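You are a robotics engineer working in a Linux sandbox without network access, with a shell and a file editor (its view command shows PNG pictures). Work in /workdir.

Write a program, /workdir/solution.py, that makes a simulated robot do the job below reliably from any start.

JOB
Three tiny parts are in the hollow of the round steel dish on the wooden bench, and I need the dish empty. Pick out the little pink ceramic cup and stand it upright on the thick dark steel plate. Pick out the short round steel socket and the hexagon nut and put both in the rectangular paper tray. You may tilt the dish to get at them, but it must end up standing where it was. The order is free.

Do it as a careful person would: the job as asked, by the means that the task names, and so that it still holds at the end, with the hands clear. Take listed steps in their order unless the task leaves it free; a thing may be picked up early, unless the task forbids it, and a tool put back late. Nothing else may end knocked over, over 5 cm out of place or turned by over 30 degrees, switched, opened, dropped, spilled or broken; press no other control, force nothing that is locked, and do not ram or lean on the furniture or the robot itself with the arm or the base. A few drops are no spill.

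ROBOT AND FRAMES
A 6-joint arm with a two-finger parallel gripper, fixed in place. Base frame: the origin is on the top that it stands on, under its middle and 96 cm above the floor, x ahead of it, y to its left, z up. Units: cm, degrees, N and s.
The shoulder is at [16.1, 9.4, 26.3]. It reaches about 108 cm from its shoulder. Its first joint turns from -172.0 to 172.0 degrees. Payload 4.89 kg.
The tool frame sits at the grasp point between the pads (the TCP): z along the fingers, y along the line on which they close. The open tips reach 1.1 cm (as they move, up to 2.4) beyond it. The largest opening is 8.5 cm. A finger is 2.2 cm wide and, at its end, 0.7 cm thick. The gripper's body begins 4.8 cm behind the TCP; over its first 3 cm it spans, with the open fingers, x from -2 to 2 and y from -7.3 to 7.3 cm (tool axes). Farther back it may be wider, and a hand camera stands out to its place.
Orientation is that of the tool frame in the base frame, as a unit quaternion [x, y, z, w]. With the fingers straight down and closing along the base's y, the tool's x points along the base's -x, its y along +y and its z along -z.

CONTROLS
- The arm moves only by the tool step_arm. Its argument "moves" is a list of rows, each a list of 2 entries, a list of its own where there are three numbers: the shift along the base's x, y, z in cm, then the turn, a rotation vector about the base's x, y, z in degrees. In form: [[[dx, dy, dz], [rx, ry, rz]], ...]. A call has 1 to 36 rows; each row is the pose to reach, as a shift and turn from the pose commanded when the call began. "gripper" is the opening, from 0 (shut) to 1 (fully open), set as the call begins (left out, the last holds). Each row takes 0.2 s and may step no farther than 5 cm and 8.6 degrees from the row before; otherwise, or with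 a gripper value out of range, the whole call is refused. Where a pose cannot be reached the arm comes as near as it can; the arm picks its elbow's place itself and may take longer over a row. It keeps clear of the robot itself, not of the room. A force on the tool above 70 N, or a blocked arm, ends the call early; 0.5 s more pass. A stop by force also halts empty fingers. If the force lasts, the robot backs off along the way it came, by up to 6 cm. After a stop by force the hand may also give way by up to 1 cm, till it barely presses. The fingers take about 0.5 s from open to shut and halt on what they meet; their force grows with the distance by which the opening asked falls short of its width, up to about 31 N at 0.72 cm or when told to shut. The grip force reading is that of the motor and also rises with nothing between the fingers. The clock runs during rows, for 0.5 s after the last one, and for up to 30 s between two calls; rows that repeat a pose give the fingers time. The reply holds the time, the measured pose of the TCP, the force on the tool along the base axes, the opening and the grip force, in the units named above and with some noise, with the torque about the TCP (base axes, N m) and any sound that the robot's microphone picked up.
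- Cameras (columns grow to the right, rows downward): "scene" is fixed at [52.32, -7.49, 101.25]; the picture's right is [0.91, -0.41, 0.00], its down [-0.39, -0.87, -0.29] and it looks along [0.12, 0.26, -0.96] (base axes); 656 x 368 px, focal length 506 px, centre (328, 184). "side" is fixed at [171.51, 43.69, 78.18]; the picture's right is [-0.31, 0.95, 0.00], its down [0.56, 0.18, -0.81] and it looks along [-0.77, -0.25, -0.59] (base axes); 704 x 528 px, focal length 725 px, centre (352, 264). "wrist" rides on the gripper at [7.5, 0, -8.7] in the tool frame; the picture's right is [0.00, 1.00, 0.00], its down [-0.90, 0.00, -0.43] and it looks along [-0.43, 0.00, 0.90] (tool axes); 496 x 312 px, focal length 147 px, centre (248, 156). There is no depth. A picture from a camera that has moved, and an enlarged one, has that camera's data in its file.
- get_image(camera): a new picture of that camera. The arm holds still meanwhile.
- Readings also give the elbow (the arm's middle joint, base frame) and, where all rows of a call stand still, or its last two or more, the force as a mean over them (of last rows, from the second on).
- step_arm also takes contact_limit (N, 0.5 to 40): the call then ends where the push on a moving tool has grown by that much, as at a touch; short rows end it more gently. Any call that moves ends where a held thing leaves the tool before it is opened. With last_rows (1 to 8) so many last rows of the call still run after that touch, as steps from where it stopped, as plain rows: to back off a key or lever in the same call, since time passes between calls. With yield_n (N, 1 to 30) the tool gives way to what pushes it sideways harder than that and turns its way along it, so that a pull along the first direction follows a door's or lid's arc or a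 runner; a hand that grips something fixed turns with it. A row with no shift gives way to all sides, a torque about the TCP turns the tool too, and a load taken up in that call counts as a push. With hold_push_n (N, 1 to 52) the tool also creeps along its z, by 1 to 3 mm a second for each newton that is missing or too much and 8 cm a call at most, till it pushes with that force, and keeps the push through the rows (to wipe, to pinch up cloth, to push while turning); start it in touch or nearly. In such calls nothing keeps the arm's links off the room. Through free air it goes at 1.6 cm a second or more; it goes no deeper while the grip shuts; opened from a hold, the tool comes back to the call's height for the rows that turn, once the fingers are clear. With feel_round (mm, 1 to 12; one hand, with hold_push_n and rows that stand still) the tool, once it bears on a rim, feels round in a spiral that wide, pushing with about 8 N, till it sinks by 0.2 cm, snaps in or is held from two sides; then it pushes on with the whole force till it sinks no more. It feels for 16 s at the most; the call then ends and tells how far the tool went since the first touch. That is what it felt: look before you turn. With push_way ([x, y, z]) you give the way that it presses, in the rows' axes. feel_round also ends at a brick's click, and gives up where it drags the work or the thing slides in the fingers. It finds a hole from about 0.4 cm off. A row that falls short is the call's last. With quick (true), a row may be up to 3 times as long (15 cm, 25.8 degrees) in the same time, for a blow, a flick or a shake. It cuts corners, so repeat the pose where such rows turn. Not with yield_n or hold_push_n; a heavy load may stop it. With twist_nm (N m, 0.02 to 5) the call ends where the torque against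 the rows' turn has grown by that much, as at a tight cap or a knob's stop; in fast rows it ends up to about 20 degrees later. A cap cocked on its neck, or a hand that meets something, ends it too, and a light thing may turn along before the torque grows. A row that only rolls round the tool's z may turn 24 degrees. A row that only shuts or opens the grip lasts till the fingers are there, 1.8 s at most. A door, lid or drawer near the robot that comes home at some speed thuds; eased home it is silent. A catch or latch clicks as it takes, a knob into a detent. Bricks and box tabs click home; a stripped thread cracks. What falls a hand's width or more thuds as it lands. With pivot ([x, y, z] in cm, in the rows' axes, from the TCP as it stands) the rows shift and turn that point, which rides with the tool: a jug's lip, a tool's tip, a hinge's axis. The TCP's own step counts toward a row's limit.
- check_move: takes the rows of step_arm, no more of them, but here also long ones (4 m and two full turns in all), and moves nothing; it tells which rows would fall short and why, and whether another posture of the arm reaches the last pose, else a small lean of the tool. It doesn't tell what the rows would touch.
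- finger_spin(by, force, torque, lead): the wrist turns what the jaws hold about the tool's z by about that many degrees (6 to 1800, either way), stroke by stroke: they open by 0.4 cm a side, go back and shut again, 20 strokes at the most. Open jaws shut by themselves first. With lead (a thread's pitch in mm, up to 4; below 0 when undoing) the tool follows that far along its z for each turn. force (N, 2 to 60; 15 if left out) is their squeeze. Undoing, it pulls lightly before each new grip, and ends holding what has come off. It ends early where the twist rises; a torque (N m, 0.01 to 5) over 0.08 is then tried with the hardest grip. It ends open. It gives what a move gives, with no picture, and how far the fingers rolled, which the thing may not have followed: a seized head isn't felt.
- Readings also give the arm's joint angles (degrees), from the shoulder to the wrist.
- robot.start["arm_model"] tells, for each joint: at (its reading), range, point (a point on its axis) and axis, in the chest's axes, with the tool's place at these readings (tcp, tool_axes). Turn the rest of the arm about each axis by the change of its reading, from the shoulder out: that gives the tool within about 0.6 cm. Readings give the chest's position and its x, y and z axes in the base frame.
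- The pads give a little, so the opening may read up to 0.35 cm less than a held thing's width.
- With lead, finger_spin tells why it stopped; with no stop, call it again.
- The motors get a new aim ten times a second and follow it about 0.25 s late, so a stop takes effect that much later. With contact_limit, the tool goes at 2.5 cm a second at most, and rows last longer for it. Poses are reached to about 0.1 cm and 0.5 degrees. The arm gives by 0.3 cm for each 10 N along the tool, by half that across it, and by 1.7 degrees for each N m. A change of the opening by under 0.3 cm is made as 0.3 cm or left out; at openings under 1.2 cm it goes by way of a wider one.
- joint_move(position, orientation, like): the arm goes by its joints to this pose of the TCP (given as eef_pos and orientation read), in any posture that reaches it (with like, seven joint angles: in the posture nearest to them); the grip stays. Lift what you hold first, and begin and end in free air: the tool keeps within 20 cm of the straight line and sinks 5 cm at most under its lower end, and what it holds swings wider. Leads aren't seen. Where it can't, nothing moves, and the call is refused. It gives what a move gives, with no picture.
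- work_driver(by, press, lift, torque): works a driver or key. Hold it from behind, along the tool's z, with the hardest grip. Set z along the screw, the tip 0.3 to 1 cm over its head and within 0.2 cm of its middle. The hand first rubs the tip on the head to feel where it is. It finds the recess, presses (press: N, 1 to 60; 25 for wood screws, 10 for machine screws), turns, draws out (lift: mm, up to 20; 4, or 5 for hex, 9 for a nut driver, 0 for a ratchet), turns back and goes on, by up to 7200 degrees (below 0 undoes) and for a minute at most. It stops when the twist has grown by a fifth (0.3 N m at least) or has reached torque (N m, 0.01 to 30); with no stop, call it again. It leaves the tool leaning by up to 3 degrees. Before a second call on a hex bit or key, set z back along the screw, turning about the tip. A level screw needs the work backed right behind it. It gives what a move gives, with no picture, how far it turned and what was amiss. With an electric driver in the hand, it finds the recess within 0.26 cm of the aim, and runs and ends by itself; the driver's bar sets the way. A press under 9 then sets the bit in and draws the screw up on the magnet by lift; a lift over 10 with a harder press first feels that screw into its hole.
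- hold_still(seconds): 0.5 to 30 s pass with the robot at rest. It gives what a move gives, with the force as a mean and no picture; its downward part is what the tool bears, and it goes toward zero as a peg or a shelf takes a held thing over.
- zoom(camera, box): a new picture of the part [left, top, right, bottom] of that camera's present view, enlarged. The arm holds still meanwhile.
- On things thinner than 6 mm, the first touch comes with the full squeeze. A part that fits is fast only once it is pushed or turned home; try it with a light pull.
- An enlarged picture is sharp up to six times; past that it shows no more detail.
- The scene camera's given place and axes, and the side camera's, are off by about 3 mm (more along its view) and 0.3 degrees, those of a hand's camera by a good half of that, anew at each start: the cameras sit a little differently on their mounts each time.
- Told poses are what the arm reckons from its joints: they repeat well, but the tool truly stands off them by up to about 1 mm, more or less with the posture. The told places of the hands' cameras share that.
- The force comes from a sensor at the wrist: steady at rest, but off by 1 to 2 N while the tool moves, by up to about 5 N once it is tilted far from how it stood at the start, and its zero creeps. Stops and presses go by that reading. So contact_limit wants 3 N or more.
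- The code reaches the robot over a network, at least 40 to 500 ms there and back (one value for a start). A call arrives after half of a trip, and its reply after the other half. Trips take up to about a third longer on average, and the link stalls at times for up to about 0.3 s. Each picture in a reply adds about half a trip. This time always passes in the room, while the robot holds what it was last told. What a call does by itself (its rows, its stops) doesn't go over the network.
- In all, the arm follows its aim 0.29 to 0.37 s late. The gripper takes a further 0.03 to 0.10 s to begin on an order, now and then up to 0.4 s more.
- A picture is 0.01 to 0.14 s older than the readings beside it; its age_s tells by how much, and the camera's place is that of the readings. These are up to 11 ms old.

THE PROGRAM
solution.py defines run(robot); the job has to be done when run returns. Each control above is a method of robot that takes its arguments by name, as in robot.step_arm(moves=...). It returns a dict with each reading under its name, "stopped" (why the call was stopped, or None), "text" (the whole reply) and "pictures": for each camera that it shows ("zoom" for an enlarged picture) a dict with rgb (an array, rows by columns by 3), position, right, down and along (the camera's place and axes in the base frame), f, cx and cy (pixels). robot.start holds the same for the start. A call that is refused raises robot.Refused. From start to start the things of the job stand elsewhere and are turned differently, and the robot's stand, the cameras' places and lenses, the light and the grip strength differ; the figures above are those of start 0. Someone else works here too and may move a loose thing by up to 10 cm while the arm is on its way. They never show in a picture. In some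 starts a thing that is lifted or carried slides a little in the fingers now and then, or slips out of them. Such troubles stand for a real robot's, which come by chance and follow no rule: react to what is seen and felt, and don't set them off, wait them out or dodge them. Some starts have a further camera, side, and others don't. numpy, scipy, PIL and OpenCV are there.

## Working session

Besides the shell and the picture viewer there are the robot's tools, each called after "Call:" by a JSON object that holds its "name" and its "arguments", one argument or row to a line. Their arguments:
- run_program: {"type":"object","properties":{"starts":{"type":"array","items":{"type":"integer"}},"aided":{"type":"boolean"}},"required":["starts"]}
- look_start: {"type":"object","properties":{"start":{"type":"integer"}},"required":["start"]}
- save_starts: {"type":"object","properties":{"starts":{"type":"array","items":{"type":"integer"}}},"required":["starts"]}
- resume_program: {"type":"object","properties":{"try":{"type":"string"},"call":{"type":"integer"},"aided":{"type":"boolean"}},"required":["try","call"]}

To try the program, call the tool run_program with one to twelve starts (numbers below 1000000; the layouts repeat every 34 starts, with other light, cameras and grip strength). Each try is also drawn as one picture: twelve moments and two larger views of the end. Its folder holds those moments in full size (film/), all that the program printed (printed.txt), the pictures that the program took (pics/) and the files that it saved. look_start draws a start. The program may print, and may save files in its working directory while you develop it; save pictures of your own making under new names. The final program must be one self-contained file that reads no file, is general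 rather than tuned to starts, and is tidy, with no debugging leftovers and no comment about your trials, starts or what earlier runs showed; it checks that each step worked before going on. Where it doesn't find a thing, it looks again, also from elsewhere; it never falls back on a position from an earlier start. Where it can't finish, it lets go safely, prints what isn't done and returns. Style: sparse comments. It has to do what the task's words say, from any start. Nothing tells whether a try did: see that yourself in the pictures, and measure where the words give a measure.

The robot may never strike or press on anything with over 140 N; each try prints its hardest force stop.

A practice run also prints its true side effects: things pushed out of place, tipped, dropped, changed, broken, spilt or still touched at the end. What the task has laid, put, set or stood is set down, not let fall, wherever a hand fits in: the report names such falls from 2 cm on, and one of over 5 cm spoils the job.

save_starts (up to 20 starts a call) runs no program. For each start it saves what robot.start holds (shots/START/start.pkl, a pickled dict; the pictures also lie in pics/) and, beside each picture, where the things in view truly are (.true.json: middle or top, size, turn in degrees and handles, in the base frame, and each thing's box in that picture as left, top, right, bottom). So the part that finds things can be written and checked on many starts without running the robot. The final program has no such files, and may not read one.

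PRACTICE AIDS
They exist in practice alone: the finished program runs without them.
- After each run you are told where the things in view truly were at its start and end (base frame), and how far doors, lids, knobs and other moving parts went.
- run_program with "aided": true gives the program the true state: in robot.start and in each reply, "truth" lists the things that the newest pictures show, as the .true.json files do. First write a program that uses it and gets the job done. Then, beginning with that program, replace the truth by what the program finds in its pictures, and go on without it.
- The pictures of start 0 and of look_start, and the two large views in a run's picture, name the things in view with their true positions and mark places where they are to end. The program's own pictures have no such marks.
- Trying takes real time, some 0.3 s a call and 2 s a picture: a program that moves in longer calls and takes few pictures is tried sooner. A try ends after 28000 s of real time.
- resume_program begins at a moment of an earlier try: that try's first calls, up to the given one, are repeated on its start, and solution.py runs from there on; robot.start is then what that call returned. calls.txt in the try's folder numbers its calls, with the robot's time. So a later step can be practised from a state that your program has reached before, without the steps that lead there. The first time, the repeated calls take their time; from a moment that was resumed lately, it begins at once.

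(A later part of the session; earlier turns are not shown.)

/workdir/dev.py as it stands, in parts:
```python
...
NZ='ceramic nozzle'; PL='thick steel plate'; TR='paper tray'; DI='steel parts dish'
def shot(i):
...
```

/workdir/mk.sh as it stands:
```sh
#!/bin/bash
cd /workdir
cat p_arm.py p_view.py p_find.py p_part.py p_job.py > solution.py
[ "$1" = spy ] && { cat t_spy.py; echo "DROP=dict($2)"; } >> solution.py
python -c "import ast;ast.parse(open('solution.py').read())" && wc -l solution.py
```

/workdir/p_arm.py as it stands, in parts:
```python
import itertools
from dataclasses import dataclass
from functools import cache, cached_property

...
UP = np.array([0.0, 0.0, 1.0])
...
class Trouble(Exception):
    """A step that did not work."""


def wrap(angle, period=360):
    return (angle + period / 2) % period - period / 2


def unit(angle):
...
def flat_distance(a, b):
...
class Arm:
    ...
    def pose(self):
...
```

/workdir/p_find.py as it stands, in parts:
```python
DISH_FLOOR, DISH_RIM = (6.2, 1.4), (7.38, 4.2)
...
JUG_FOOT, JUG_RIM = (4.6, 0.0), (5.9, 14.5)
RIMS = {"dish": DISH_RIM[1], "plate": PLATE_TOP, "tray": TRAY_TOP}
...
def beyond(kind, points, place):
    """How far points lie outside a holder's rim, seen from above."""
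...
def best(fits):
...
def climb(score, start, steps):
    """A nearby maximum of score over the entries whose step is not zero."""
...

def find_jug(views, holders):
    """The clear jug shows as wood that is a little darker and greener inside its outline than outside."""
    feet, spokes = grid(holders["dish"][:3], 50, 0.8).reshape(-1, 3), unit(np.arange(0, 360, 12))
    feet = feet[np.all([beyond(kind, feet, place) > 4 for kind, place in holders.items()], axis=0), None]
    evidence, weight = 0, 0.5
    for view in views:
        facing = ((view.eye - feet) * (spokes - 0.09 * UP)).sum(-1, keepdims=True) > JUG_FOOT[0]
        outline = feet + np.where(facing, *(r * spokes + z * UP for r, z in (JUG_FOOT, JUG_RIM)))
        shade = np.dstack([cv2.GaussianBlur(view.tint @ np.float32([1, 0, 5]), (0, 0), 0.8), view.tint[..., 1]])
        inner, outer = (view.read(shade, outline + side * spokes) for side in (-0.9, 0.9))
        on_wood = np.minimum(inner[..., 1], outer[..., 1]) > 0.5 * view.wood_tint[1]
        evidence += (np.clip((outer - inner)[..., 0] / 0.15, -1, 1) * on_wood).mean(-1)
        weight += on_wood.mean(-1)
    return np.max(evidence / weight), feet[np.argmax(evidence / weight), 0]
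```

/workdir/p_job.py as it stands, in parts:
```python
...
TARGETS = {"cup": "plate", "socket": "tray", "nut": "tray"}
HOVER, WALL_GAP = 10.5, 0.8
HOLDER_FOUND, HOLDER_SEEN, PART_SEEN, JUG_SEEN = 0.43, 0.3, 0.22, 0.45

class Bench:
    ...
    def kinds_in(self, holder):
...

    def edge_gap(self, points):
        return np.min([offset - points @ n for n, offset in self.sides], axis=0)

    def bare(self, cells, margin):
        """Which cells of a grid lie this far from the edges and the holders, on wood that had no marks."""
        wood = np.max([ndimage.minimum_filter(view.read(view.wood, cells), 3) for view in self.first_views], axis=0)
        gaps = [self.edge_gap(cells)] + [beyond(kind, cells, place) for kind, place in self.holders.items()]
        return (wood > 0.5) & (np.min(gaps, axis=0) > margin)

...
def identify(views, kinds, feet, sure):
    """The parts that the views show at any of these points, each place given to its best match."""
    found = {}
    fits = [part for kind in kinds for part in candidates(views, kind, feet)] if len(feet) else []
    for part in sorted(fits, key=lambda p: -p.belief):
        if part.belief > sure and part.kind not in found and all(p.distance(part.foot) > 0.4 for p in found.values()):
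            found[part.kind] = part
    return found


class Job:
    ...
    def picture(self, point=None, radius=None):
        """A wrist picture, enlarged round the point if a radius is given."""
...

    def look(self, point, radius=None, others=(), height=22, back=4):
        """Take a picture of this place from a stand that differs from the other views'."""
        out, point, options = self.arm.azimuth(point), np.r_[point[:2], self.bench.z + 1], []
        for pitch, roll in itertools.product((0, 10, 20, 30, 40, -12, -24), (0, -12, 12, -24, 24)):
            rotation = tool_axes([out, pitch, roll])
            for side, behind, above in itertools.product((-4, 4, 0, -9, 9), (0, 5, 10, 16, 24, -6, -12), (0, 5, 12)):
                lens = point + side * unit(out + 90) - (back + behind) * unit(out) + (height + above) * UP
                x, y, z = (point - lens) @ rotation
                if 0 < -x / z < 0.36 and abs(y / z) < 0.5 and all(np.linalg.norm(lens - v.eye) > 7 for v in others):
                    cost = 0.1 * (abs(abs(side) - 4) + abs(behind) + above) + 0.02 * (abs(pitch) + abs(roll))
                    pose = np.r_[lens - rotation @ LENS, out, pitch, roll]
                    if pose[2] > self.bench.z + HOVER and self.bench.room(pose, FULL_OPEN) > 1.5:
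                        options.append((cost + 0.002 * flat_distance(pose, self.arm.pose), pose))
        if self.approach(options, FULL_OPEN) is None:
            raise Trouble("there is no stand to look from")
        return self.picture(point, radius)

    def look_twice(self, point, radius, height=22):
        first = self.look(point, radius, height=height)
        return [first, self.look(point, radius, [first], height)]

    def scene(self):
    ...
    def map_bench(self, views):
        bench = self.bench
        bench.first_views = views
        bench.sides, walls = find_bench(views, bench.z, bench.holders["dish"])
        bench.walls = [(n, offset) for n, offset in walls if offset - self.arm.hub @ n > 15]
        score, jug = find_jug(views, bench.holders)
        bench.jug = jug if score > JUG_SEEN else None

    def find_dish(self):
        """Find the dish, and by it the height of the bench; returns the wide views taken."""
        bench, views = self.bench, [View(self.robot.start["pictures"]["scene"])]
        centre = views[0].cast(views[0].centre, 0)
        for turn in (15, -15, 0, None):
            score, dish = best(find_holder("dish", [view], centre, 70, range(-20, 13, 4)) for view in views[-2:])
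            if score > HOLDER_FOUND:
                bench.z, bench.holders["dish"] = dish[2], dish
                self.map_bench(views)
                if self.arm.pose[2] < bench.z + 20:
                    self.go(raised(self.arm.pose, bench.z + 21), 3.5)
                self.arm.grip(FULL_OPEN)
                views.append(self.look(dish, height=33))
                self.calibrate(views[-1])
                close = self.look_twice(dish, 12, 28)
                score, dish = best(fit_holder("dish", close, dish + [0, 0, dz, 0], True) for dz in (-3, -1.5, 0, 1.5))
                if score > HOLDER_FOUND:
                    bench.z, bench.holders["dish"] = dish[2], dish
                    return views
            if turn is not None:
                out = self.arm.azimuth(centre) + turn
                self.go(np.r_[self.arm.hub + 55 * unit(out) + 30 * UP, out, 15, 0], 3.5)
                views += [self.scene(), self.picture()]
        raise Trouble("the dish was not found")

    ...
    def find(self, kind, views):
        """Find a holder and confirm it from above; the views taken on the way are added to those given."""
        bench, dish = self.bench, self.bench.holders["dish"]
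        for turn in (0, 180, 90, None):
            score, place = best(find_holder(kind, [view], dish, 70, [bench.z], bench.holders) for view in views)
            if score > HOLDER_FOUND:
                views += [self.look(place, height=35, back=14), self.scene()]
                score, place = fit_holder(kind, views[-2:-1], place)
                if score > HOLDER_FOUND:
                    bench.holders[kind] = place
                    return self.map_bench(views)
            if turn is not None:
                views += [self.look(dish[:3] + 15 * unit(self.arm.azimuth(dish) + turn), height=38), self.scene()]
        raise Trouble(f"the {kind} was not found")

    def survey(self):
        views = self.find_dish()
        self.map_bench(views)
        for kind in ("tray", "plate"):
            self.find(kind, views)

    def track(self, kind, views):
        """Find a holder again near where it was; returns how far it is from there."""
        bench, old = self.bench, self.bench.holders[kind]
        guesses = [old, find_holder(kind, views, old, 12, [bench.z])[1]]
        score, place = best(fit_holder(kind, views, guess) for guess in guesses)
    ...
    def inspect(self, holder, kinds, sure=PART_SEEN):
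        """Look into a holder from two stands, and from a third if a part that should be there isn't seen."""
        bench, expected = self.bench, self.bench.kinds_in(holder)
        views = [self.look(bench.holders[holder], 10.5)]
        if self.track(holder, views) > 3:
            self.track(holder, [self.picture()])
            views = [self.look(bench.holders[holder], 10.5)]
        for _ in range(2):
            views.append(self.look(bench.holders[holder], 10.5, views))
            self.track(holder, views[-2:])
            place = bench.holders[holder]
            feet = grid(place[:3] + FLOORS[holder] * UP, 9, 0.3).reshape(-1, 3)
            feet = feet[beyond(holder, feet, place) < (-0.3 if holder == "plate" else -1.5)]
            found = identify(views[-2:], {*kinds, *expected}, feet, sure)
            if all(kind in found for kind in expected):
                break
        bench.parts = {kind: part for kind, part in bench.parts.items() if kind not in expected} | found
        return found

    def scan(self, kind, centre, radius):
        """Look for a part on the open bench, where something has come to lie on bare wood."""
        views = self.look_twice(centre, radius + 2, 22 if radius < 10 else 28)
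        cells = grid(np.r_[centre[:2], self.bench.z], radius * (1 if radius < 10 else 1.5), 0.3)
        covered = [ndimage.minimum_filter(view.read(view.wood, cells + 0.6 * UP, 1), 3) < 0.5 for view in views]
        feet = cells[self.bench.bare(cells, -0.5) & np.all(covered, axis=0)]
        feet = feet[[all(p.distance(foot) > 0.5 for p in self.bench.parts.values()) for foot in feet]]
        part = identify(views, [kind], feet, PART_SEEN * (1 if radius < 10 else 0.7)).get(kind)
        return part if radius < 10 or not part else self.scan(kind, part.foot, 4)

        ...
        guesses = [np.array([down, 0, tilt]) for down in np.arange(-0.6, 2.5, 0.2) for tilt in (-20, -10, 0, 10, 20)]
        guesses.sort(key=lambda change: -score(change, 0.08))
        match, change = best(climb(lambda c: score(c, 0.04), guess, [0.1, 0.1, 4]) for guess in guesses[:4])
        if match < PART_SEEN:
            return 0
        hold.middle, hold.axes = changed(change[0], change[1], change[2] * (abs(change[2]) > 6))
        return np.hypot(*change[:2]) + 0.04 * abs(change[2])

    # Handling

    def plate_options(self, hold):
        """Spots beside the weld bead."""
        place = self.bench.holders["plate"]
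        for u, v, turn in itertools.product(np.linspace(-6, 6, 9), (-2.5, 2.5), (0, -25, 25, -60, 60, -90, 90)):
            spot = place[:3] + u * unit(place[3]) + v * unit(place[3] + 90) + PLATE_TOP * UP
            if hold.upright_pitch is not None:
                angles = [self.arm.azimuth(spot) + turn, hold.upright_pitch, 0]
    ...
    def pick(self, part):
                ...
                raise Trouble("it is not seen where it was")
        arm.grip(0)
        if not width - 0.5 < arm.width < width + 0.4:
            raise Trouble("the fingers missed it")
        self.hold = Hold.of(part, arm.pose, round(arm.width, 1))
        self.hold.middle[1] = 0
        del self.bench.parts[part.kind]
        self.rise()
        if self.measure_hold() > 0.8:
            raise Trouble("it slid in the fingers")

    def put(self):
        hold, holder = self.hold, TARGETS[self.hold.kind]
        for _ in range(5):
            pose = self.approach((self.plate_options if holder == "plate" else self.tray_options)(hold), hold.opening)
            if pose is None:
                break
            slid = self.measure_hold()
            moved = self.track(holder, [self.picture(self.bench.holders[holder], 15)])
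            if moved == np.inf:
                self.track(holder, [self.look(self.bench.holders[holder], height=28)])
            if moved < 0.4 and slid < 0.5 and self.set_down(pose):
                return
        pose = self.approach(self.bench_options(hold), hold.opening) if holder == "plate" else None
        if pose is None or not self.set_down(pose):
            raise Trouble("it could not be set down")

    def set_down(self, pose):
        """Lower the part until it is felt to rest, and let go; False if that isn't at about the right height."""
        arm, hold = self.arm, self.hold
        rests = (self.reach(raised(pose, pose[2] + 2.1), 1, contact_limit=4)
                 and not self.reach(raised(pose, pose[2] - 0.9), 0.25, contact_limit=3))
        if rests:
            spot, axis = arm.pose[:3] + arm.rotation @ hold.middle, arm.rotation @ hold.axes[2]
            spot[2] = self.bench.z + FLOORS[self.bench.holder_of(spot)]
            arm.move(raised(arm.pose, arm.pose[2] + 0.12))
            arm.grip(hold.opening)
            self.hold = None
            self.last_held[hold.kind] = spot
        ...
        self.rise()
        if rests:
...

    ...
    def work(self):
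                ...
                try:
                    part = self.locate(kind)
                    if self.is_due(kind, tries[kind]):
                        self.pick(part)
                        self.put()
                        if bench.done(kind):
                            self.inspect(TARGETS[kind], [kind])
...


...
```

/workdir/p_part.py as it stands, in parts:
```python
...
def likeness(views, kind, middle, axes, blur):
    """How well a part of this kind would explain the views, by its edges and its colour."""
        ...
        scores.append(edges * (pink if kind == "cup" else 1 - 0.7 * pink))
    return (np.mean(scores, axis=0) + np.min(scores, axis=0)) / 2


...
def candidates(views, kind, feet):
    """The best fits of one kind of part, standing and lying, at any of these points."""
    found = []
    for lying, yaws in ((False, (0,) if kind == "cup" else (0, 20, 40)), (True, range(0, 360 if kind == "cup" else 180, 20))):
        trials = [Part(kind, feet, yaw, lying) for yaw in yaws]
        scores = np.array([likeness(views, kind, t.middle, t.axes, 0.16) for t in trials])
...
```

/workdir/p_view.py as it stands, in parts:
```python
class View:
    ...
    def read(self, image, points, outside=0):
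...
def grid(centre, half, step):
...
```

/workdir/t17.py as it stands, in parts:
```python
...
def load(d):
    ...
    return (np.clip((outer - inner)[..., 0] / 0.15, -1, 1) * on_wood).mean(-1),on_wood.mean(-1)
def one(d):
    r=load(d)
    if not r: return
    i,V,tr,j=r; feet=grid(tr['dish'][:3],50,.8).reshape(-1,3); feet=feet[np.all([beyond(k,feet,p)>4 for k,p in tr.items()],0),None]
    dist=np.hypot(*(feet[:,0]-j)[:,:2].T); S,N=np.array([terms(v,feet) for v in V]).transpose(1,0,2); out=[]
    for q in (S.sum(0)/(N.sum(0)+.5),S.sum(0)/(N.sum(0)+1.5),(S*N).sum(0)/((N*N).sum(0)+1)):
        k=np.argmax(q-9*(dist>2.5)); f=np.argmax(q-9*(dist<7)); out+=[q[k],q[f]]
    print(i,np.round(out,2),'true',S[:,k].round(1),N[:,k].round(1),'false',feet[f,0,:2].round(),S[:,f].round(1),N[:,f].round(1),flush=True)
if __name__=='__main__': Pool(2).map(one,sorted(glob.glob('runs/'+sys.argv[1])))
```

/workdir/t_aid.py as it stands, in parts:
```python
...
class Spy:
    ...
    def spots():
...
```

```bash
cd /workdir && python - <<'E'
from dev import *
s,T,tr=shot(0)
for k in (NZ,'socket','nut',PL,TR): print(T[k])
E
python - <<'E'
s=open('/workdir/p_find.py').read()
a=s.index('def find_jug')
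s=s[:a]+'''def find_jug(views, holders):
    """The clear jug shows as wood that is a little darker and greener inside its outline than outside."""
    feet, spokes = grid(holders["dish"][:3], 50, 0.8).reshape(-1, 3), unit(np.arange(0, 360, 12))
    feet = feet[np.all([beyond(kind, feet, place) > 4 for kind, place in holders.items()], axis=0), None]
    stands = {}
    for view in views:
        facing = ((view.eye - feet) * (spokes - 0.09 * UP)).sum(-1, keepdims=True) > JUG_FOOT[0]
        outline = feet + np.where(facing, *(r * spokes + z * UP for r, z in (JUG_FOOT, JUG_RIM)))
        shade = np.dstack([cv2.GaussianBlur(view.tint @ np.float32([1, 0, 5]), (0, 0), 0.8), view.wood])
        inner, outer = (view.read(shade, outline + side * spokes) for side in (-0.9, 0.9))
        on_wood = np.minimum(inner[..., 1], outer[..., 1]) > 0.7
        contrast = np.clip((outer - inner)[..., 0] / 0.15, -1, 1) * on_wood
        terms = np.mean([contrast, on_wood], axis=-1) * on_wood.mean(-1)
        # Of the pictures from one stand, only the one that shows most of a place counts.
        earlier = stands.get(tuple(view.eye.round()), terms)
        stands[tuple(view.eye.round())] = np.where(terms[1] > earlier[1], terms, earlier)
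    evidence, weight = sum(stands.values())
    scores = evidence / (weight + 0.6)
    return scores.max(), feet[scores.argmax(), 0]
'''
open('/workdir/p_find.py','w').write(s)
s=open('/workdir/t17.py').read()
a=s.index('def one'); b=s.index("if __name__")
s=s[:a]+'''def one(d):
    r=load(d)
    if not r: return
    i,V,tr,j=r; sc,p=find_jug(V,tr)
    RIMS['x']=0
    import __main__
    old=DISH_RIM
    f=find_jug(V,{**tr,'tray':tr['tray'],'j':np.r_[j[:2],0,0]})
    print(i,len(V),round(sc,2),round(flat_distance(p,j),1),'false',round(f[0],2),f[1].round(),flush=True)
'''+s[b:]
open('/workdir/t17.py','w').write(s)
E
OMP_NUM_THREADS=1 python t17.py '01[0127]_*' | sort -k3 -n
```

```text
{'name': 'ceramic nozzle', 'centre': [80.0, 22.0, -4.2], 'size': [1.8, 1.8, 4.7], 'yaw': 0.0, 'tilt': 0, 'foot_top_z': [-6.6, -1.9], 'box': [381, 151, 391, 164]}
{'name': 'socket', 'centre': [86.0, 20.0, -5.2], 'size': [1.9, 1.8, 2.8], 'yaw': 0.0, 'tilt': 0, 'foot_top_z': [-6.6, -3.8], 'box': [409, 150, 419, 161]}
{'name': 'nut', 'centre': [81.0, 17.0, -6.2], 'size': [1.9, 1.6, 0.8], 'yaw': 0.0, 'tilt': 0, 'foot_top_z': [-6.6, -5.8], 'box': [395, 173, 403, 182]}
{'name': 'thick steel plate', 'centre': [99.6, 21.0, -7.4], 'size': [16.0, 9.0, 1.2], 'yaw': -114.0, 'tilt': 0, 'foot_top_z': [-8.0, -6.8], 'box': [440, 100, 486, 166]}
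{'name': 'paper tray', 'centre': [54.4, 13.0, -5.5], 'size': [13.0, 10.0, 5.0], 'yaw': -35.0, 'tilt': 0, 'foot_top_z': [-8.0, -3.0], 'box': [262, 212, 330, 268]}
14 3 0.26 0.6 false 0.21 [ -6. -38.   0.]
48 3 0.3 3.0 false 0.19 [ 12. -20.   0.]
7 3 0.32 0.6 false 0.17 [70. 16. -8.]
31 3 0.33 1.4 false 0.25 [59. 24. -8.]
26 3 0.38 0.6 false 0.25 [63. 23. -8.]
52 3 0.43 1.0 false 0.23 [71. -2.  0.]
32 3 0.45 0.6 false 0.23 [54.  8. -8.]
52 6 0.45 1.6 false 0.24 [ 69. -28.   0.]
132 6 0.46 0.6 false 0.29 [ -9. -17.   0.]
48 6 0.46 1.4 false 0.21 [ 12. -20.   0.]
39 3 0.47 0.6 false 0.24 [126.  12.  -8.]
182 6 0.48 1.3 false 0.23 [ 93. -50.   0.]
233 6 0.48 1.4 false 0.23 [ 92. -50.   0.]
184 6 0.5 1.4 false 0.21 [ 17. -75.   0.]
1 3 0.51 1.4 false 0.24 [121. -10.  -8.]
25 3 0.51 1.4 false 0.21 [56.  8. -8.]
146 6 0.52 0.7 false 0.37 [19. -2.  0.]
20 3 0.52 1.4 false 0.2 [120. -11.  -8.]
214 6 0.53 1.3 false 0.26 [ 92. -50.   0.]
24 3 0.53 0.6 false 0.22 [99. 10. -8.]
6 3 0.54 0.6 false 0.19 [61. 18. -8.]
36 3 0.56 0.6 false 0.2 [131.  -8.  -8.]
125 6 0.57 0.7 false 0.23 [ 68. -23.   0.]
8 3 0.58 0.6 false 0.2 [115.  32.  -8.]
17 3 0.59 1.0 false 0.23 [55. 25. -8.]
2 3 0.59 0.6 false 0.2 [55.  5. -8.]
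22 3 0.6 1.6 false 0.21 [54. 13. -8.]
227 6 0.6 1.8 false 0.31 [ 77. -62.   0.]
21 3 0.61 1.4 false 0.23 [126.  16.  -8.]
28 3 0.61 1.6 false 0.17 [119. -12.  -8.]
37 3 0.61 1.4 false 0.27 [52. 26. -8.]
9 3 0.61 1.4 false 0.22 [52. 18. -8.]
34 3 0.62 1.4 false 0.21 [120. -12.  -8.]
44 3 0.64 0.7 false 0.18 [ 54. -52.   0.]
199 6 0.66 0.7 false 0.27 [ 92. -50.   0.]
4 3 0.68 1.4 false 0.2 [53. -1. -8.]
44 6 0.69 0.7 false 0.31 [20. -3.  0.]
```

```bash
cd /workdir && python - <<'E'
s=open('p_job.py').read()
def rep(a,b,cnt=1):
    global s
    assert s.count(a)>=1,a
    s=s.replace(a,b)
rep("HOLDER_FOUND, HOLDER_SEEN, PART_SEEN, JUG_SEEN = 0.43, 0.3, 0.22, 0.45","HOLDER_FOUND, HOLDER_SEEN, PART_SEEN = 0.43, 0.3, 0.22\nJUG_FOUND, JUG_SEEN = 0.42, 0.25")
rep("""        bench.jug = jug if score > JUG_SEEN else None
""","""        bench.jug = jug if score > JUG_SEEN else None
        return score, jug
""")
rep("""                    bench.holders[kind] = place
                    return self.map_bench(views)
""","""                    bench.holders[kind] = place
                    return
""")
rep("""        views = self.find_dish()
        self.map_bench(views)
        for kind in ("tray", "plate"):
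            self.find(kind, views)
""","""        views = self.find_dish()
        for kind in ("tray", "plate"):
            self.map_bench(views)
            self.find(kind, views)
        score, jug = self.map_bench(views)
        if score < JUG_FOUND:
            with suppress(Unreachable):
                self.map_bench(views + [self.look(jug, height=38, back=8)])
""")
rep("""raise Trouble("there is no stand to look from")""","""raise Unreachable("there is no stand to look from")""")
rep("others=(), height=22, back=4):","others=(), height=22, back=4, apart=7):")
rep("np.linalg.norm(lens - v.eye) > 7 for v in others","flat_distance(lens, v.eye) > apart for v in others")
rep("""    def look_twice(self, point, radius, height=22):
        first = self.look(point, radius, height=height)
        return [first, self.look(point, radius, [first], height)]
""","""    def look_round(self, point, radius, count, **options):
        \"\"\"Pictures from so many stands, or at least from two.\"\"\"
        views = []
        while len(views) < count:
            try:
                views.append(self.look(point, radius, views, **options))
            except Unreachable:
                if len(views) < 2:
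                    raise
                break
        return views
""")
rep("self.look_twice(dish, 12, 28)","self.look_round(dish, 12, 2, height=28)")
rep("found = identify(views[-2:], {*kinds, *expected}, feet, sure)","found = identify(views, {*kinds, *expected}, feet, sure)")
a=s.index('    def scan'); b=s.index('    # Handling')
s=s[:a]+'''    def new_spots(self, views, centre, radius):
        """Points of the open bench where something has come to lie on bare wood."""
        bench, cells = self.bench, grid(np.r_[centre[:2], self.bench.z], radius, 0.3)
        wood = [ndimage.minimum_filter(view.read(view.wood, cells + 0.6 * UP), 3) for view in views]
        feet = cells[bench.bare(cells, -0.7) & (np.max(wood, axis=0) < 0.5)]
        gaps = [radius - flat_distance(feet.T, centre)] + [part.distance(feet) - 0.5 for part in bench.parts.values()]
        return feet[np.min(gaps, axis=0) > 0]

    def scan(self, kind, centre):
        """Look for a part on the open bench: widely first, then closely at the likeliest spots."""
        views = self.look_round(centre, 19, 3, height=28, apart=11)
        guesses, checked = candidates(views, kind, self.new_spots(views, centre, 21)), []
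        for guess in sorted(guesses, key=lambda part: -part.belief):
            if guess.belief > 0.7 * PART_SEEN and all(flat_distance(guess.foot, spot) > 3 for spot in checked):
                checked.append(guess.foot)
                with suppress(Unreachable):
                    views = self.look_round(guess.foot, 6, 3)
                    if found := identify(views, [kind], self.new_spots(views, guess.foot, 4), PART_SEEN):
                        return found
        return {}

    def locate(self, kind):
        """Look where the part was last, then in all holders, then round them."""
        bench, known = self.bench, self.bench.parts.get(kind)
        near = known.foot if known else self.last_held.get(kind, bench.holders["dish"][:3])
        places = [(-0.3 if known else 8, "bench", near)]
        for holder, place in bench.holders.items():
            distance = beyond(holder, near, place)
            places += [(distance, holder, place), (distance + 30, "bench", place)]
        for _, holder, place in sorted(places, key=lambda p: p[0]):
            with suppress(Unreachable):
                if holder == "bench":
                    bench.parts.pop(kind, None)
                    bench.parts.update(self.scan(kind, place))
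                else:
                    self.inspect(holder, [k for k in TARGETS if k == kind or k not in bench.parts])
                if kind in bench.kinds_in(holder):
                    return bench.parts[kind]
        return None

    def measure_hold(self):
        """See whether the part has slid in the fingers; returns by how much."""
        hold, tcp, rotation = self.hold, self.arm.pose[:3], self.arm.rotation
        if hold.kind == "nut":
            return 0
        views = [self.picture(tcp + rotation @ hold.middle, 4.5)]

        def changed(down, ahead, tilt):
            turn = Rotation.from_euler("y", tilt, degrees=True).as_matrix()
            return hold.middle - down * rotation[2] + [ahead, 0, 0], hold.axes @ turn.T

        def score(change, blur):
            middle, axes = changed(*change)
            doubt = 0.01 * abs(change[0]) + 0.5 * change[1] ** 2 + 0.0015 * abs(change[2])
            return likeness(views, hold.kind, tcp + rotation @ middle, axes @ rotation.T, blur) - doubt

        guesses = [np.array([down, 0, tilt]) for down in np.arange(-0.6, 2.5, 0.2) for tilt in (-20, -10, 0, 10, 20)]
        guesses.sort(key=lambda change: -score(change, 0.08))
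        match, (down, _, tilt) = best(climb(lambda c: score(c, 0.04), guess, [0.1, 0.1, 4]) for guess in guesses[:4])
        if match < PART_SEEN:
            return 0
        down, tilt = down * (abs(down) > 0.5), tilt * (abs(tilt) > 8)
        hold.middle, hold.axes = changed(down, 0, tilt)
        return abs(down) + 0.05 * abs(tilt)

'''+s[b:]
rep("if self.measure_hold() > 0.8:","if self.measure_hold() > 1:")
rep("if moved < 0.4 and slid < 0.5 and","if moved < 0.4 and not slid and")
rep("pose[2] - 0.9), 0.25","pose[2] - 2), 0.25")
rep("""        gaps = [self.edge_gap(cells)] + [beyond(kind, cells, place) for kind, place in self.holders.items()]
""","""        gaps = [offset - cells @ n for n, offset in self.sides]
        gaps += [beyond(kind, cells, place) for kind, place in self.holders.items()]
        if self.jug is not None:
            gaps.append(np.linalg.norm(cells - self.jug, axis=-1) - 9)
""")
rep("""    def edge_gap(self, points):
        return np.min([offset - points @ n for n, offset in self.sides], axis=0)

""","")
rep("""                    part = self.locate(kind)
                    if self.is_due""","""                    part = self.locate(kind)
                    if part is None:
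                        tries[kind] += 3
                        raise Trouble("it was not found")
                    if self.is_due""")
rep("for part in candidates(views, kind, feet)] if len(feet) else []","for part in candidates(views, kind, feet)]")
open('p_job.py','w').write(s)
s=open('p_arm.py').read()
rep("import itertools\n","import itertools\nfrom contextlib import suppress\n")
rep('''    """A step that did not work."""
''','''    """A step that did not work."""


class Unreachable(Trouble):
    """The arm has no way to a place."""
''')
open('p_arm.py','w').write(s)
s=open('p_part.py').read()
rep("""    return (np.mean(scores, axis=0) + np.min(scores, axis=0)) / 2
""","""    best_two = np.sort(scores, axis=0)[-2:]
    return 0.75 * best_two[0] + 0.25 * best_two[-1]
""")
rep("""    found = []
    for lying, yaws in ((False, (0,) if kind == "cup" else (0, 20, 40)), (True, range(0, 360 if kind == "cup" else 180, 20))):
""","""    found, turns = [], ([0], range(0, 360, 20)) if kind == "cup" else ([0, 20, 40], range(0, 180, 20))
    for lying, yaws in zip((False, True), turns) if len(feet) else ():
""")
open('p_part.py','w').write(s)
E
./mk.sh spy "socket=1"
```

```text
1171 solution.py
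```

Call:
{"name": "run_program", "arguments": {
  "starts": [132,182,184,214,103,104,106,108,111,115,120,126],
  "aided": true
}}

```text
start 132: the program ran to its end; ended at 615 s after 418 calls; force stops 0; side effects: socket was dropped, not set down; socket was let fall 8 cm into its place; picture: runs/018_start132/film.png
truly, at the start (base frame, cm): ceramic nozzle middle [21.9, -35.5, 3.8], turned -90.0 degrees; thick steel plate middle [30.2, -62.8, 0.6], turned -115.0 degrees; socket middle [19.9, -41.5, 2.8], turned -90.0 degrees; paper tray middle [23.7, -19.1, 2.5], turned 165.0 degrees; nut middle [16.9, -36.5, 1.8], turned -90.0 degrees; steel parts dish middle [19.9, -38.5, 2.1], turned -90.0 degrees; measuring jug middle [15.5, -73.5, 7.3], turned 90.0 degrees
truly, at the end (base frame, cm): ceramic nozzle middle [29.5, -66.3, 3.6], turned 19.0 degrees; thick steel plate middle [30.2, -62.8, 0.6], turned -115.0 degrees; socket middle [23.5, -24.5, 0.8], turned 9.0 degrees; paper tray middle [24.0, -18.3, 2.5], turned 167.0 degrees; nut middle [24.2, -16.5, 0.8], turned -162.0 degrees; steel parts dish middle [19.9, -38.5, 2.1], turned -90.0 degrees; right fitting bench drawer middle [14.5, -32.7, -13.9], slid to 0.0 (shut 0.0, open 38.5); measuring jug middle [15.5, -73.5, 7.3], turned 90.0 degrees
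truly, parts that move: right fitting bench drawer slides from 0 (shut) to 385 (open) mm: 0 at the start, 0 to 0 on the way, 0 at the end; left fitting bench drawer slides from 0 (shut) to 385 (open) mm: 0 at the start, 0 to 0 on the way, 0 at the end
DROP socket 8 13
MOVED paper tray [23.7, -19.1, 2.5] -> [23.9, -18.4, 2.5] tilt 0 in put/approach tcp [23.12, -22.1, 10.54]
SLIDE socket put/approach [-0.1  -0.03  1.35] [-3.57  1.17  9.31] at [23.5, -24.5, 0.8] tilt 90 w 0.0
The socket: it slipped from the fingers.
The socket: there is no room for the fingers.
The socket: a move was cut short.
The socket: a move was cut short.
The socket: it is not seen where it was.
MOVED ceramic nozzle [32.4, -63.8, 3.6] -> [32.0, -63.9, 3.6] tilt 0 in pick/grip tcp [32.8, -61.99, 3.96]
The socket: the fingers missed it.
The socket: it is not seen where it was.
MOVED ceramic nozzle [32.0, -63.9, 3.6] -> [29.5, -66.3, 3.6] tilt 0 in pick/grip tcp [32.67, -62.23, 4.0]
The socket: the fingers missed it.
Not in place: socket.

start 182: the program ran to its end; ended at 391 s after 261 calls; force stops 0; side effects: none; picture: runs/018_start182/film.png
truly, at the start (base frame, cm): ceramic nozzle middle [42.9, -11.8, 3.8], turned -45.0 degrees; thick steel plate middle [60.2, -20.1, 0.6], turned -144.0 degrees; socket middle [45.8, -17.4, 2.8], turned -45.0 degrees; paper tray middle [29.3, -25.0, 2.5], turned 20.0 degrees; nut middle [40.1, -16.0, 1.8], turned -45.0 degrees; bench grinder plug middle [45.1, -78.0, 22.0], turned 135.0 degrees
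truly, at the end (base frame, cm): ceramic nozzle middle [61.6, -22.1, 3.6], turned 10.0 degrees; thick steel plate middle [60.2, -20.1, 0.6], turned -144.0 degrees; socket middle [29.8, -26.6, 1.8], turned -130.0 degrees; paper tray middle [29.3, -25.1, 2.5], turned 20.0 degrees; nut middle [28.7, -23.2, 0.8], turned -130.0 degrees; steel parts dish middle [43.6, -15.3, 2.1], turned -45.0 degrees; right fitting bench drawer middle [33.5, -12.8, -13.9], slid to 0.0 (shut 0.0, open 38.5); measuring jug middle [65.3, -43.2, 7.3], turned 135.0 degrees
truly, parts that move: right fitting bench drawer slides from 0 (shut) to 385 (open) mm: 0 at the start, 0 to 0 on the way, 0 at the end; left fitting bench drawer slides from 0 (shut) to 385 (open) mm: 0 at the start, 0 to 0 on the way, 0 at the end
MOVED socket [45.8, -17.4, 2.8] -> [43.6, -12.4, 2.8] tilt 0 in pick/approach tcp [45.78, -17.45, 10.59]
The socket: it is not seen where it was.
DROP socket 6 12
SLIDE socket put/approach [-0.04 -0.06  1.41] [1.83 5.11 9.23] at [36.3, -21.6, 1.4] tilt 0 w 0.0
The socket: it slipped from the fingers.
The socket: it is not seen where it was.
The socket: a move was cut short.
The socket: it is not seen where it was.
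Done.

start 184: the program ran to its end; ended at 207 s after 154 calls; force stops 0; side effects: none; picture: runs/018_start184/film.png
truly, at the start (base frame, cm): ceramic nozzle middle [22.0, -26.4, 3.8], turned -90.0 degrees; thick steel plate middle [31.2, -50.4, 0.6], turned 67.0 degrees; socket middle [20.0, -32.4, 2.8], turned -90.0 degrees; paper tray middle [31.8, 1.1, 2.5], turned -180.0 degrees; nut middle [17.0, -27.4, 1.8], turned -90.0 degrees; measuring jug middle [15.6, -64.3, 7.3], turned 90.0 degrees
truly, at the end (base frame, cm): ceramic nozzle middle [33.5, -51.3, 3.6], turned -31.0 degrees; thick steel plate middle [31.2, -50.4, 0.6], turned 67.0 degrees; socket middle [29.1, 1.3, 1.2], turned -146.0 degrees; paper tray middle [32.0, 1.3, 2.5], turned -178.0 degrees; nut middle [34.4, 1.4, 0.8], turned -59.0 degrees; steel parts dish middle [20.0, -29.4, 2.1], turned -90.0 degrees; right fitting bench drawer middle [14.6, -32.8, -13.9], slid to 0.0 (shut 0.0, open 38.5); measuring jug middle [15.6, -64.3, 7.3], turned 90.0 degrees
truly, parts that move: right fitting bench drawer slides from 0 (shut) to 385 (open) mm: 0 at the start, 0 to 0 on the way, 0 at the end
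DROP socket 8 23
SLIDE socket put/approach [-0.12  0.02  1.3 ] [-0.48 -6.73  9.97] at [27.3, -21.2, 0.8] tilt 90 w 0.0
The socket: it slipped from the fingers.
Done.

start 214: the program ran to its end; ended at 279 s after 160 calls; force stops 0; side effects: none; picture: runs/018_start214/film.png
truly, at the start (base frame, cm): ceramic nozzle middle [41.4, -10.3, 3.8], turned -45.0 degrees; thick steel plate middle [56.8, -25.2, 0.6], turned -124.0 degrees; socket middle [44.3, -16.0, 2.8], turned -45.0 degrees; paper tray middle [37.3, 7.7, 2.5], turned -100.0 degrees; nut middle [38.6, -14.6, 1.8], turned -45.0 degrees; steel parts dish middle [42.1, -13.8, 2.1], turned -45.0 degrees; measuring jug middle [63.8, -41.7, 7.3], turned 135.0 degrees
truly, at the end (base frame, cm): ceramic nozzle middle [58.9, -26.6, 3.6], turned 8.0 degrees; thick steel plate middle [56.8, -25.2, 0.6], turned -124.0 degrees; socket middle [38.7, 7.3, 1.8], turned 49.0 degrees; paper tray middle [37.3, 7.7, 2.5], turned -100.0 degrees; nut middle [35.4, 7.9, 0.8], turned -71.0 degrees; steel parts dish middle [42.1, -13.8, 2.1], turned -45.0 degrees; measuring jug middle [63.8, -41.7, 7.3], turned 135.0 degrees
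DROP socket 7 15
SLIDE socket put/approach [0.08 0.06 1.48] [-3.02 -4.6   9.14] at [43.3, -3.0, 1.4] tilt 0 w 0.0
The socket: it slipped from the fingers.
Done.

start 103: the program ran to its end; ended at 325 s after 234 calls; force stops 0; side effects: none; picture: runs/018_start103/film.png
truly, at the start (base frame, cm): ceramic nozzle middle [72.0, 25.7, -4.2], turned 0.0 degrees; thick steel plate middle [94.1, 5.3, -7.4], turned -163.0 degrees; socket middle [78.0, 23.7, -5.2], turned 0.0 degrees; paper tray middle [65.6, -2.4, -5.5], turned -128.0 degrees; nut middle [73.0, 20.7, -6.2], turned 0.0 degrees; steel parts dish middle [75.0, 23.7, -5.9], turned 0.0 degrees
truly, at the end (base frame, cm): ceramic nozzle middle [94.7, 2.8, -4.4], turned 33.0 degrees; thick steel plate middle [94.1, 5.3, -7.4], turned -163.0 degrees; socket middle [67.0, -3.5, -6.2], turned -98.0 degrees; paper tray middle [65.6, -2.4, -5.5], turned -128.0 degrees; nut middle [64.1, -1.2, -7.2], turned -98.0 degrees; steel parts dish middle [75.0, 23.7, -5.9], turned 0.0 degrees; measuring jug middle [110.0, 19.3, -0.7], turned 180.0 degrees
SLIDE ceramic nozzle put/approach [0.03 0.02 0.49] [-0.05  0.04  0.1 ] at [94.7, 2.9, 2.4] tilt 0 w 1.76
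DROP socket 8 17
SLIDE socket put/approach [-0.15  0.06  1.35] [-3.37  4.98  9.73] at [73.6, 7.8, -7.2] tilt 90 w 0.0
The socket: it slipped from the fingers.
The socket: it slipped from the fingers.
The socket: it slipped from the fingers.
Done.

start 104: the program ran to its end; ended at 259 s after 184 calls; force stops 0; side effects: none; picture: runs/018_start104/film.png
truly, at the start (base frame, cm): ceramic nozzle middle [85.1, 17.0, -4.2], turned 0.0 degrees; thick steel plate middle [105.4, 12.6, -7.4], turned -93.0 degrees; socket middle [91.1, 15.0, -5.2], turned 0.0 degrees; paper tray middle [54.6, 18.4, -5.5], turned -139.0 degrees; nut middle [86.1, 12.0, -6.2], turned 0.0 degrees
truly, at the end (base frame, cm): ceramic nozzle middle [103.0, 12.7, -4.4], turned 27.0 degrees; thick steel plate middle [105.4, 12.6, -7.4], turned -93.0 degrees; socket middle [53.4, 19.9, -6.8], turned 41.0 degrees; paper tray middle [54.6, 18.4, -5.5], turned -139.0 degrees; nut middle [55.7, 17.1, -7.2], turned -109.0 degrees; steel parts dish middle [88.1, 15.0, -5.9], turned 0.0 degrees; right fitting bench drawer middle [82.8, 9.6, -21.9], slid to 0.0 (shut 0.0, open 38.5); measuring jug middle [123.0, 10.6, -0.7], turned 180.0 degrees
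truly, parts that move: right fitting bench drawer slides from 0 (shut) to 385 (open) mm: 0 at the start, 0 to 0 on the way, 0 at the end
DROP socket 14 21
SLIDE socket put/approach [-0.14  0.    2.13] [-7.32 -3.18  9.78] at [65.0, 15.2, -7.2] tilt 90 w 0.0
The socket: it slipped from the fingers.
The socket: it is not seen where it was.
MOVED socket [65.0, 15.2, -7.2] -> [64.7, 14.9, -7.2] tilt 90 in pick/grip tcp [64.77, 14.78, -5.28]
Done.

start 106: the program ran to its end; ended at 233 s after 158 calls; force stops 0; side effects: none; picture: runs/018_start106/film.png
truly, at the start (base frame, cm): ceramic nozzle middle [72.0, 0.3, -4.2], turned 0.0 degrees; thick steel plate middle [109.6, 11.5, -7.4], turned 40.0 degrees; socket middle [78.0, -1.7, -5.2], turned 0.0 degrees; paper tray middle [49.0, -14.0, -5.5], turned 157.0 degrees; nut middle [73.0, -4.7, -6.2], turned 0.0 degrees
truly, at the end (base frame, cm): ceramic nozzle middle [105.6, 11.3, -4.4], turned 38.0 degrees; thick steel plate middle [109.6, 11.5, -7.4], turned 40.0 degrees; socket middle [49.6, -12.4, -6.2], turned 127.0 degrees; paper tray middle [49.0, -14.0, -5.5], turned 157.0 degrees; nut middle [48.2, -15.7, -7.2], turned 8.0 degrees; steel parts dish middle [75.0, -1.7, -5.9], turned 0.0 degrees; right fitting bench drawer middle [82.8, 4.6, -21.9], slid to 0.0 (shut 0.0, open 38.5); measuring jug middle [110.0, -6.1, -0.7], turned 180.0 degrees
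truly, parts that move: right fitting bench drawer slides from 0 (shut) to 385 (open) mm: 0 at the start, 0 to 0 on the way, 0 at the end
DROP socket 12 20
SLIDE socket put/approach [-0.16  0.    1.32] [-4.25 -3.36  9.1 ] at [58.4, -13.0, -6.6] tilt 0 w 0.0
The socket: it slipped from the fingers.
Done.

start 108: the program ran to its end; ended at 233 s after 158 calls; force stops 0; side effects: none; picture: runs/018_start108/film.png
truly, at the start (base frame, cm): ceramic nozzle middle [91.0, 12.0, -4.2], turned 0.0 degrees; thick steel plate middle [109.4, 7.7, -7.4], turned -92.0 degrees; socket middle [97.0, 10.0, -5.2], turned 0.0 degrees; paper tray middle [55.0, 0.9, -5.5], turned -98.0 degrees; nut middle [92.0, 7.0, -6.2], turned 0.0 degrees
truly, at the end (base frame, cm): ceramic nozzle middle [106.8, 7.7, -4.4], turned 35.0 degrees; thick steel plate middle [109.4, 7.7, -7.4], turned -92.0 degrees; socket middle [53.2, 1.0, -6.2], turned -27.0 degrees; paper tray middle [55.0, 0.9, -5.5], turned -98.0 degrees; nut middle [56.7, 0.5, -7.2], turned -67.0 degrees; steel parts dish middle [94.0, 10.0, -5.9], turned 0.0 degrees; measuring jug middle [129.0, 5.6, -0.7], turned 180.0 degrees; right fitting bench drawer middle [82.8, 4.6, -21.9], slid to 0.0 (shut 0.0, open 38.5)
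truly, parts that move: right fitting bench drawer slides from 0 (shut) to 385 (open) mm: 0 at the start, 0 to 0 on the way, 0 at the end; left fitting bench drawer slides from 0 (shut) to 385 (open) mm: 0 at the start, 0 to 0 on the way, 0 at the end
DROP socket 15 24
SLIDE socket put/approach [ 0.02 -0.01  1.51] [-5.92  1.35  9.25] at [66.9, 2.9, -6.6] tilt 0 w 0.0
The socket: it slipped from the fingers.
Done.

start 111: the program ran to its end; ended at 223 s after 158 calls; force stops 0; side effects: none; picture: runs/018_start111/film.png
truly, at the start (base frame, cm): ceramic nozzle middle [82.3, 12.0, -4.2], turned 0.0 degrees; thick steel plate middle [109.5, 18.1, -7.4], turned -177.0 degrees; socket middle [88.3, 10.0, -5.2], turned 0.0 degrees; paper tray middle [47.9, -5.2, -5.5], turned 126.0 degrees; nut middle [83.3, 7.0, -6.2], turned 0.0 degrees; steel parts dish middle [85.3, 10.0, -5.9], turned 0.0 degrees
truly, at the end (base frame, cm): ceramic nozzle middle [105.1, 15.4, -4.4], turned 40.0 degrees; thick steel plate middle [109.5, 18.1, -7.4], turned -177.0 degrees; socket middle [46.3, -6.2, -6.2], turned 54.0 degrees; paper tray middle [47.9, -5.2, -5.5], turned 126.0 degrees; nut middle [49.2, -4.1, -7.2], turned -25.0 degrees; steel parts dish middle [85.3, 10.0, -5.9], turned 0.0 degrees; measuring jug middle [120.3, 5.6, -0.7], turned 180.0 degrees
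DROP socket 16 23
SLIDE socket put/approach [-0.06 -0.05  1.41] [-4.85 -1.9   9.17] at [58.4, -2.3, -6.6] tilt 0 w 0.0
The socket: it slipped from the fingers.
Done.

start 115: the program ran to its end; ended at 567 s after 307 calls; force stops 0; side effects: none; picture: runs/018_start115/film.png
truly, at the start (base frame, cm): ceramic nozzle middle [78.6, 22.0, -4.2], turned 0.0 degrees; thick steel plate middle [96.0, 27.6, -7.4], turned 99.0 degrees; socket middle [84.6, 20.0, -5.2], turned 0.0 degrees; paper tray middle [55.2, 12.1, -5.5], turned 121.0 degrees; nut middle [79.6, 17.0, -6.2], turned 0.0 degrees
truly, at the end (base frame, cm): ceramic nozzle middle [93.5, 27.1, -4.4], turned 48.0 degrees; thick steel plate middle [96.0, 27.6, -7.4], turned 99.0 degrees; socket middle [61.4, 15.4, -7.1], turned 94.0 degrees; paper tray middle [55.0, 12.0, -5.5], turned 120.0 degrees; nut middle [53.2, 11.0, -7.2], turned 30.0 degrees; steel parts dish middle [81.6, 20.0, -5.9], turned 0.0 degrees; measuring jug middle [116.6, 15.6, -0.7], turned 180.0 degrees
DROP socket 14 18
SLIDE socket put/approach [-0.12  0.02  1.32] [-7.59  0.41  9.72] at [61.4, 15.4, -7.1] tilt 90 w 0.0
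The socket: it slipped from the fingers.
The socket: it was not found.
The nut: it slipped from the fingers.
The socket: it is not seen where it was.
The socket: the fingers missed it.
The socket: it is not seen where it was.
Not in place: socket.

start 120: the program ran to its end; ended at 250 s after 145 calls; force stops 0; side effects: none; picture: runs/018_start120/film.png
truly, at the start (base frame, cm): ceramic nozzle middle [61.2, -17.0, 3.8], turned -180.0 degrees; thick steel plate middle [19.4, -27.6, 0.6], turned -161.0 degrees; socket middle [55.2, -15.0, 2.8], turned -180.0 degrees; paper tray middle [78.5, -15.0, 2.5], turned -28.0 degrees; nut middle [60.2, -12.0, 1.8], turned -180.0 degrees; measuring jug middle [23.3, -10.6, 7.3], turned 0.0 degrees; bench grinder plug middle [-12.0, 28.3, 22.0], turned 0.0 degrees
truly, at the end (base frame, cm): ceramic nozzle middle [18.8, -30.3, 3.6], turned 143.0 degrees; thick steel plate middle [19.4, -27.6, 0.6], turned -161.0 degrees; socket middle [77.6, -16.8, 1.8], turned -114.0 degrees; paper tray middle [78.5, -15.0, 2.5], turned -28.0 degrees; nut middle [79.3, -13.3, 0.8], turned -179.0 degrees; steel parts dish middle [58.2, -15.0, 2.1], turned 180.0 degrees; measuring jug middle [23.3, -10.6, 7.3], turned 0.0 degrees
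DROP socket 1 16
SLIDE socket put/approach [-0.16 -0.    1.41] [ 4.04 -0.01  7.77] at [56.5, -15.0, 2.8] tilt 0 w 0.0
The socket: it slipped from the fingers.
Done.

start 126: the program ran to its end; ended at 252 s after 158 calls; force stops 0; side effects: none; picture: runs/018_start126/film.png
truly, at the start (base frame, cm): ceramic nozzle middle [72.0, 13.2, -4.2], turned 0.0 degrees; thick steel plate middle [93.6, 26.2, -7.4], turned -87.0 degrees; socket middle [78.0, 11.2, -5.2], turned 0.0 degrees; paper tray middle [46.2, -7.2, -5.5], turned -74.0 degrees; nut middle [73.0, 8.2, -6.2], turned 0.0 degrees
truly, at the end (base frame, cm): ceramic nozzle middle [91.1, 26.0, -4.4], turned 48.0 degrees; thick steel plate middle [93.6, 26.2, -7.4], turned -87.0 degrees; socket middle [44.5, -7.9, -6.2], turned 25.0 degrees; paper tray middle [46.2, -7.2, -5.5], turned -74.0 degrees; nut middle [47.8, -6.8, -7.2], turned -44.0 degrees; steel parts dish middle [75.0, 11.2, -5.9], turned 0.0 degrees; measuring jug middle [110.0, 6.8, -0.7], turned 180.0 degrees
DROP socket 11 23
SLIDE socket put/approach [-0.08  0.06  1.43] [-6.08  1.35  9.29] at [61.8, -1.5, -6.6] tilt 0 w 0.0
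The socket: it slipped from the fingers.
Done.
```

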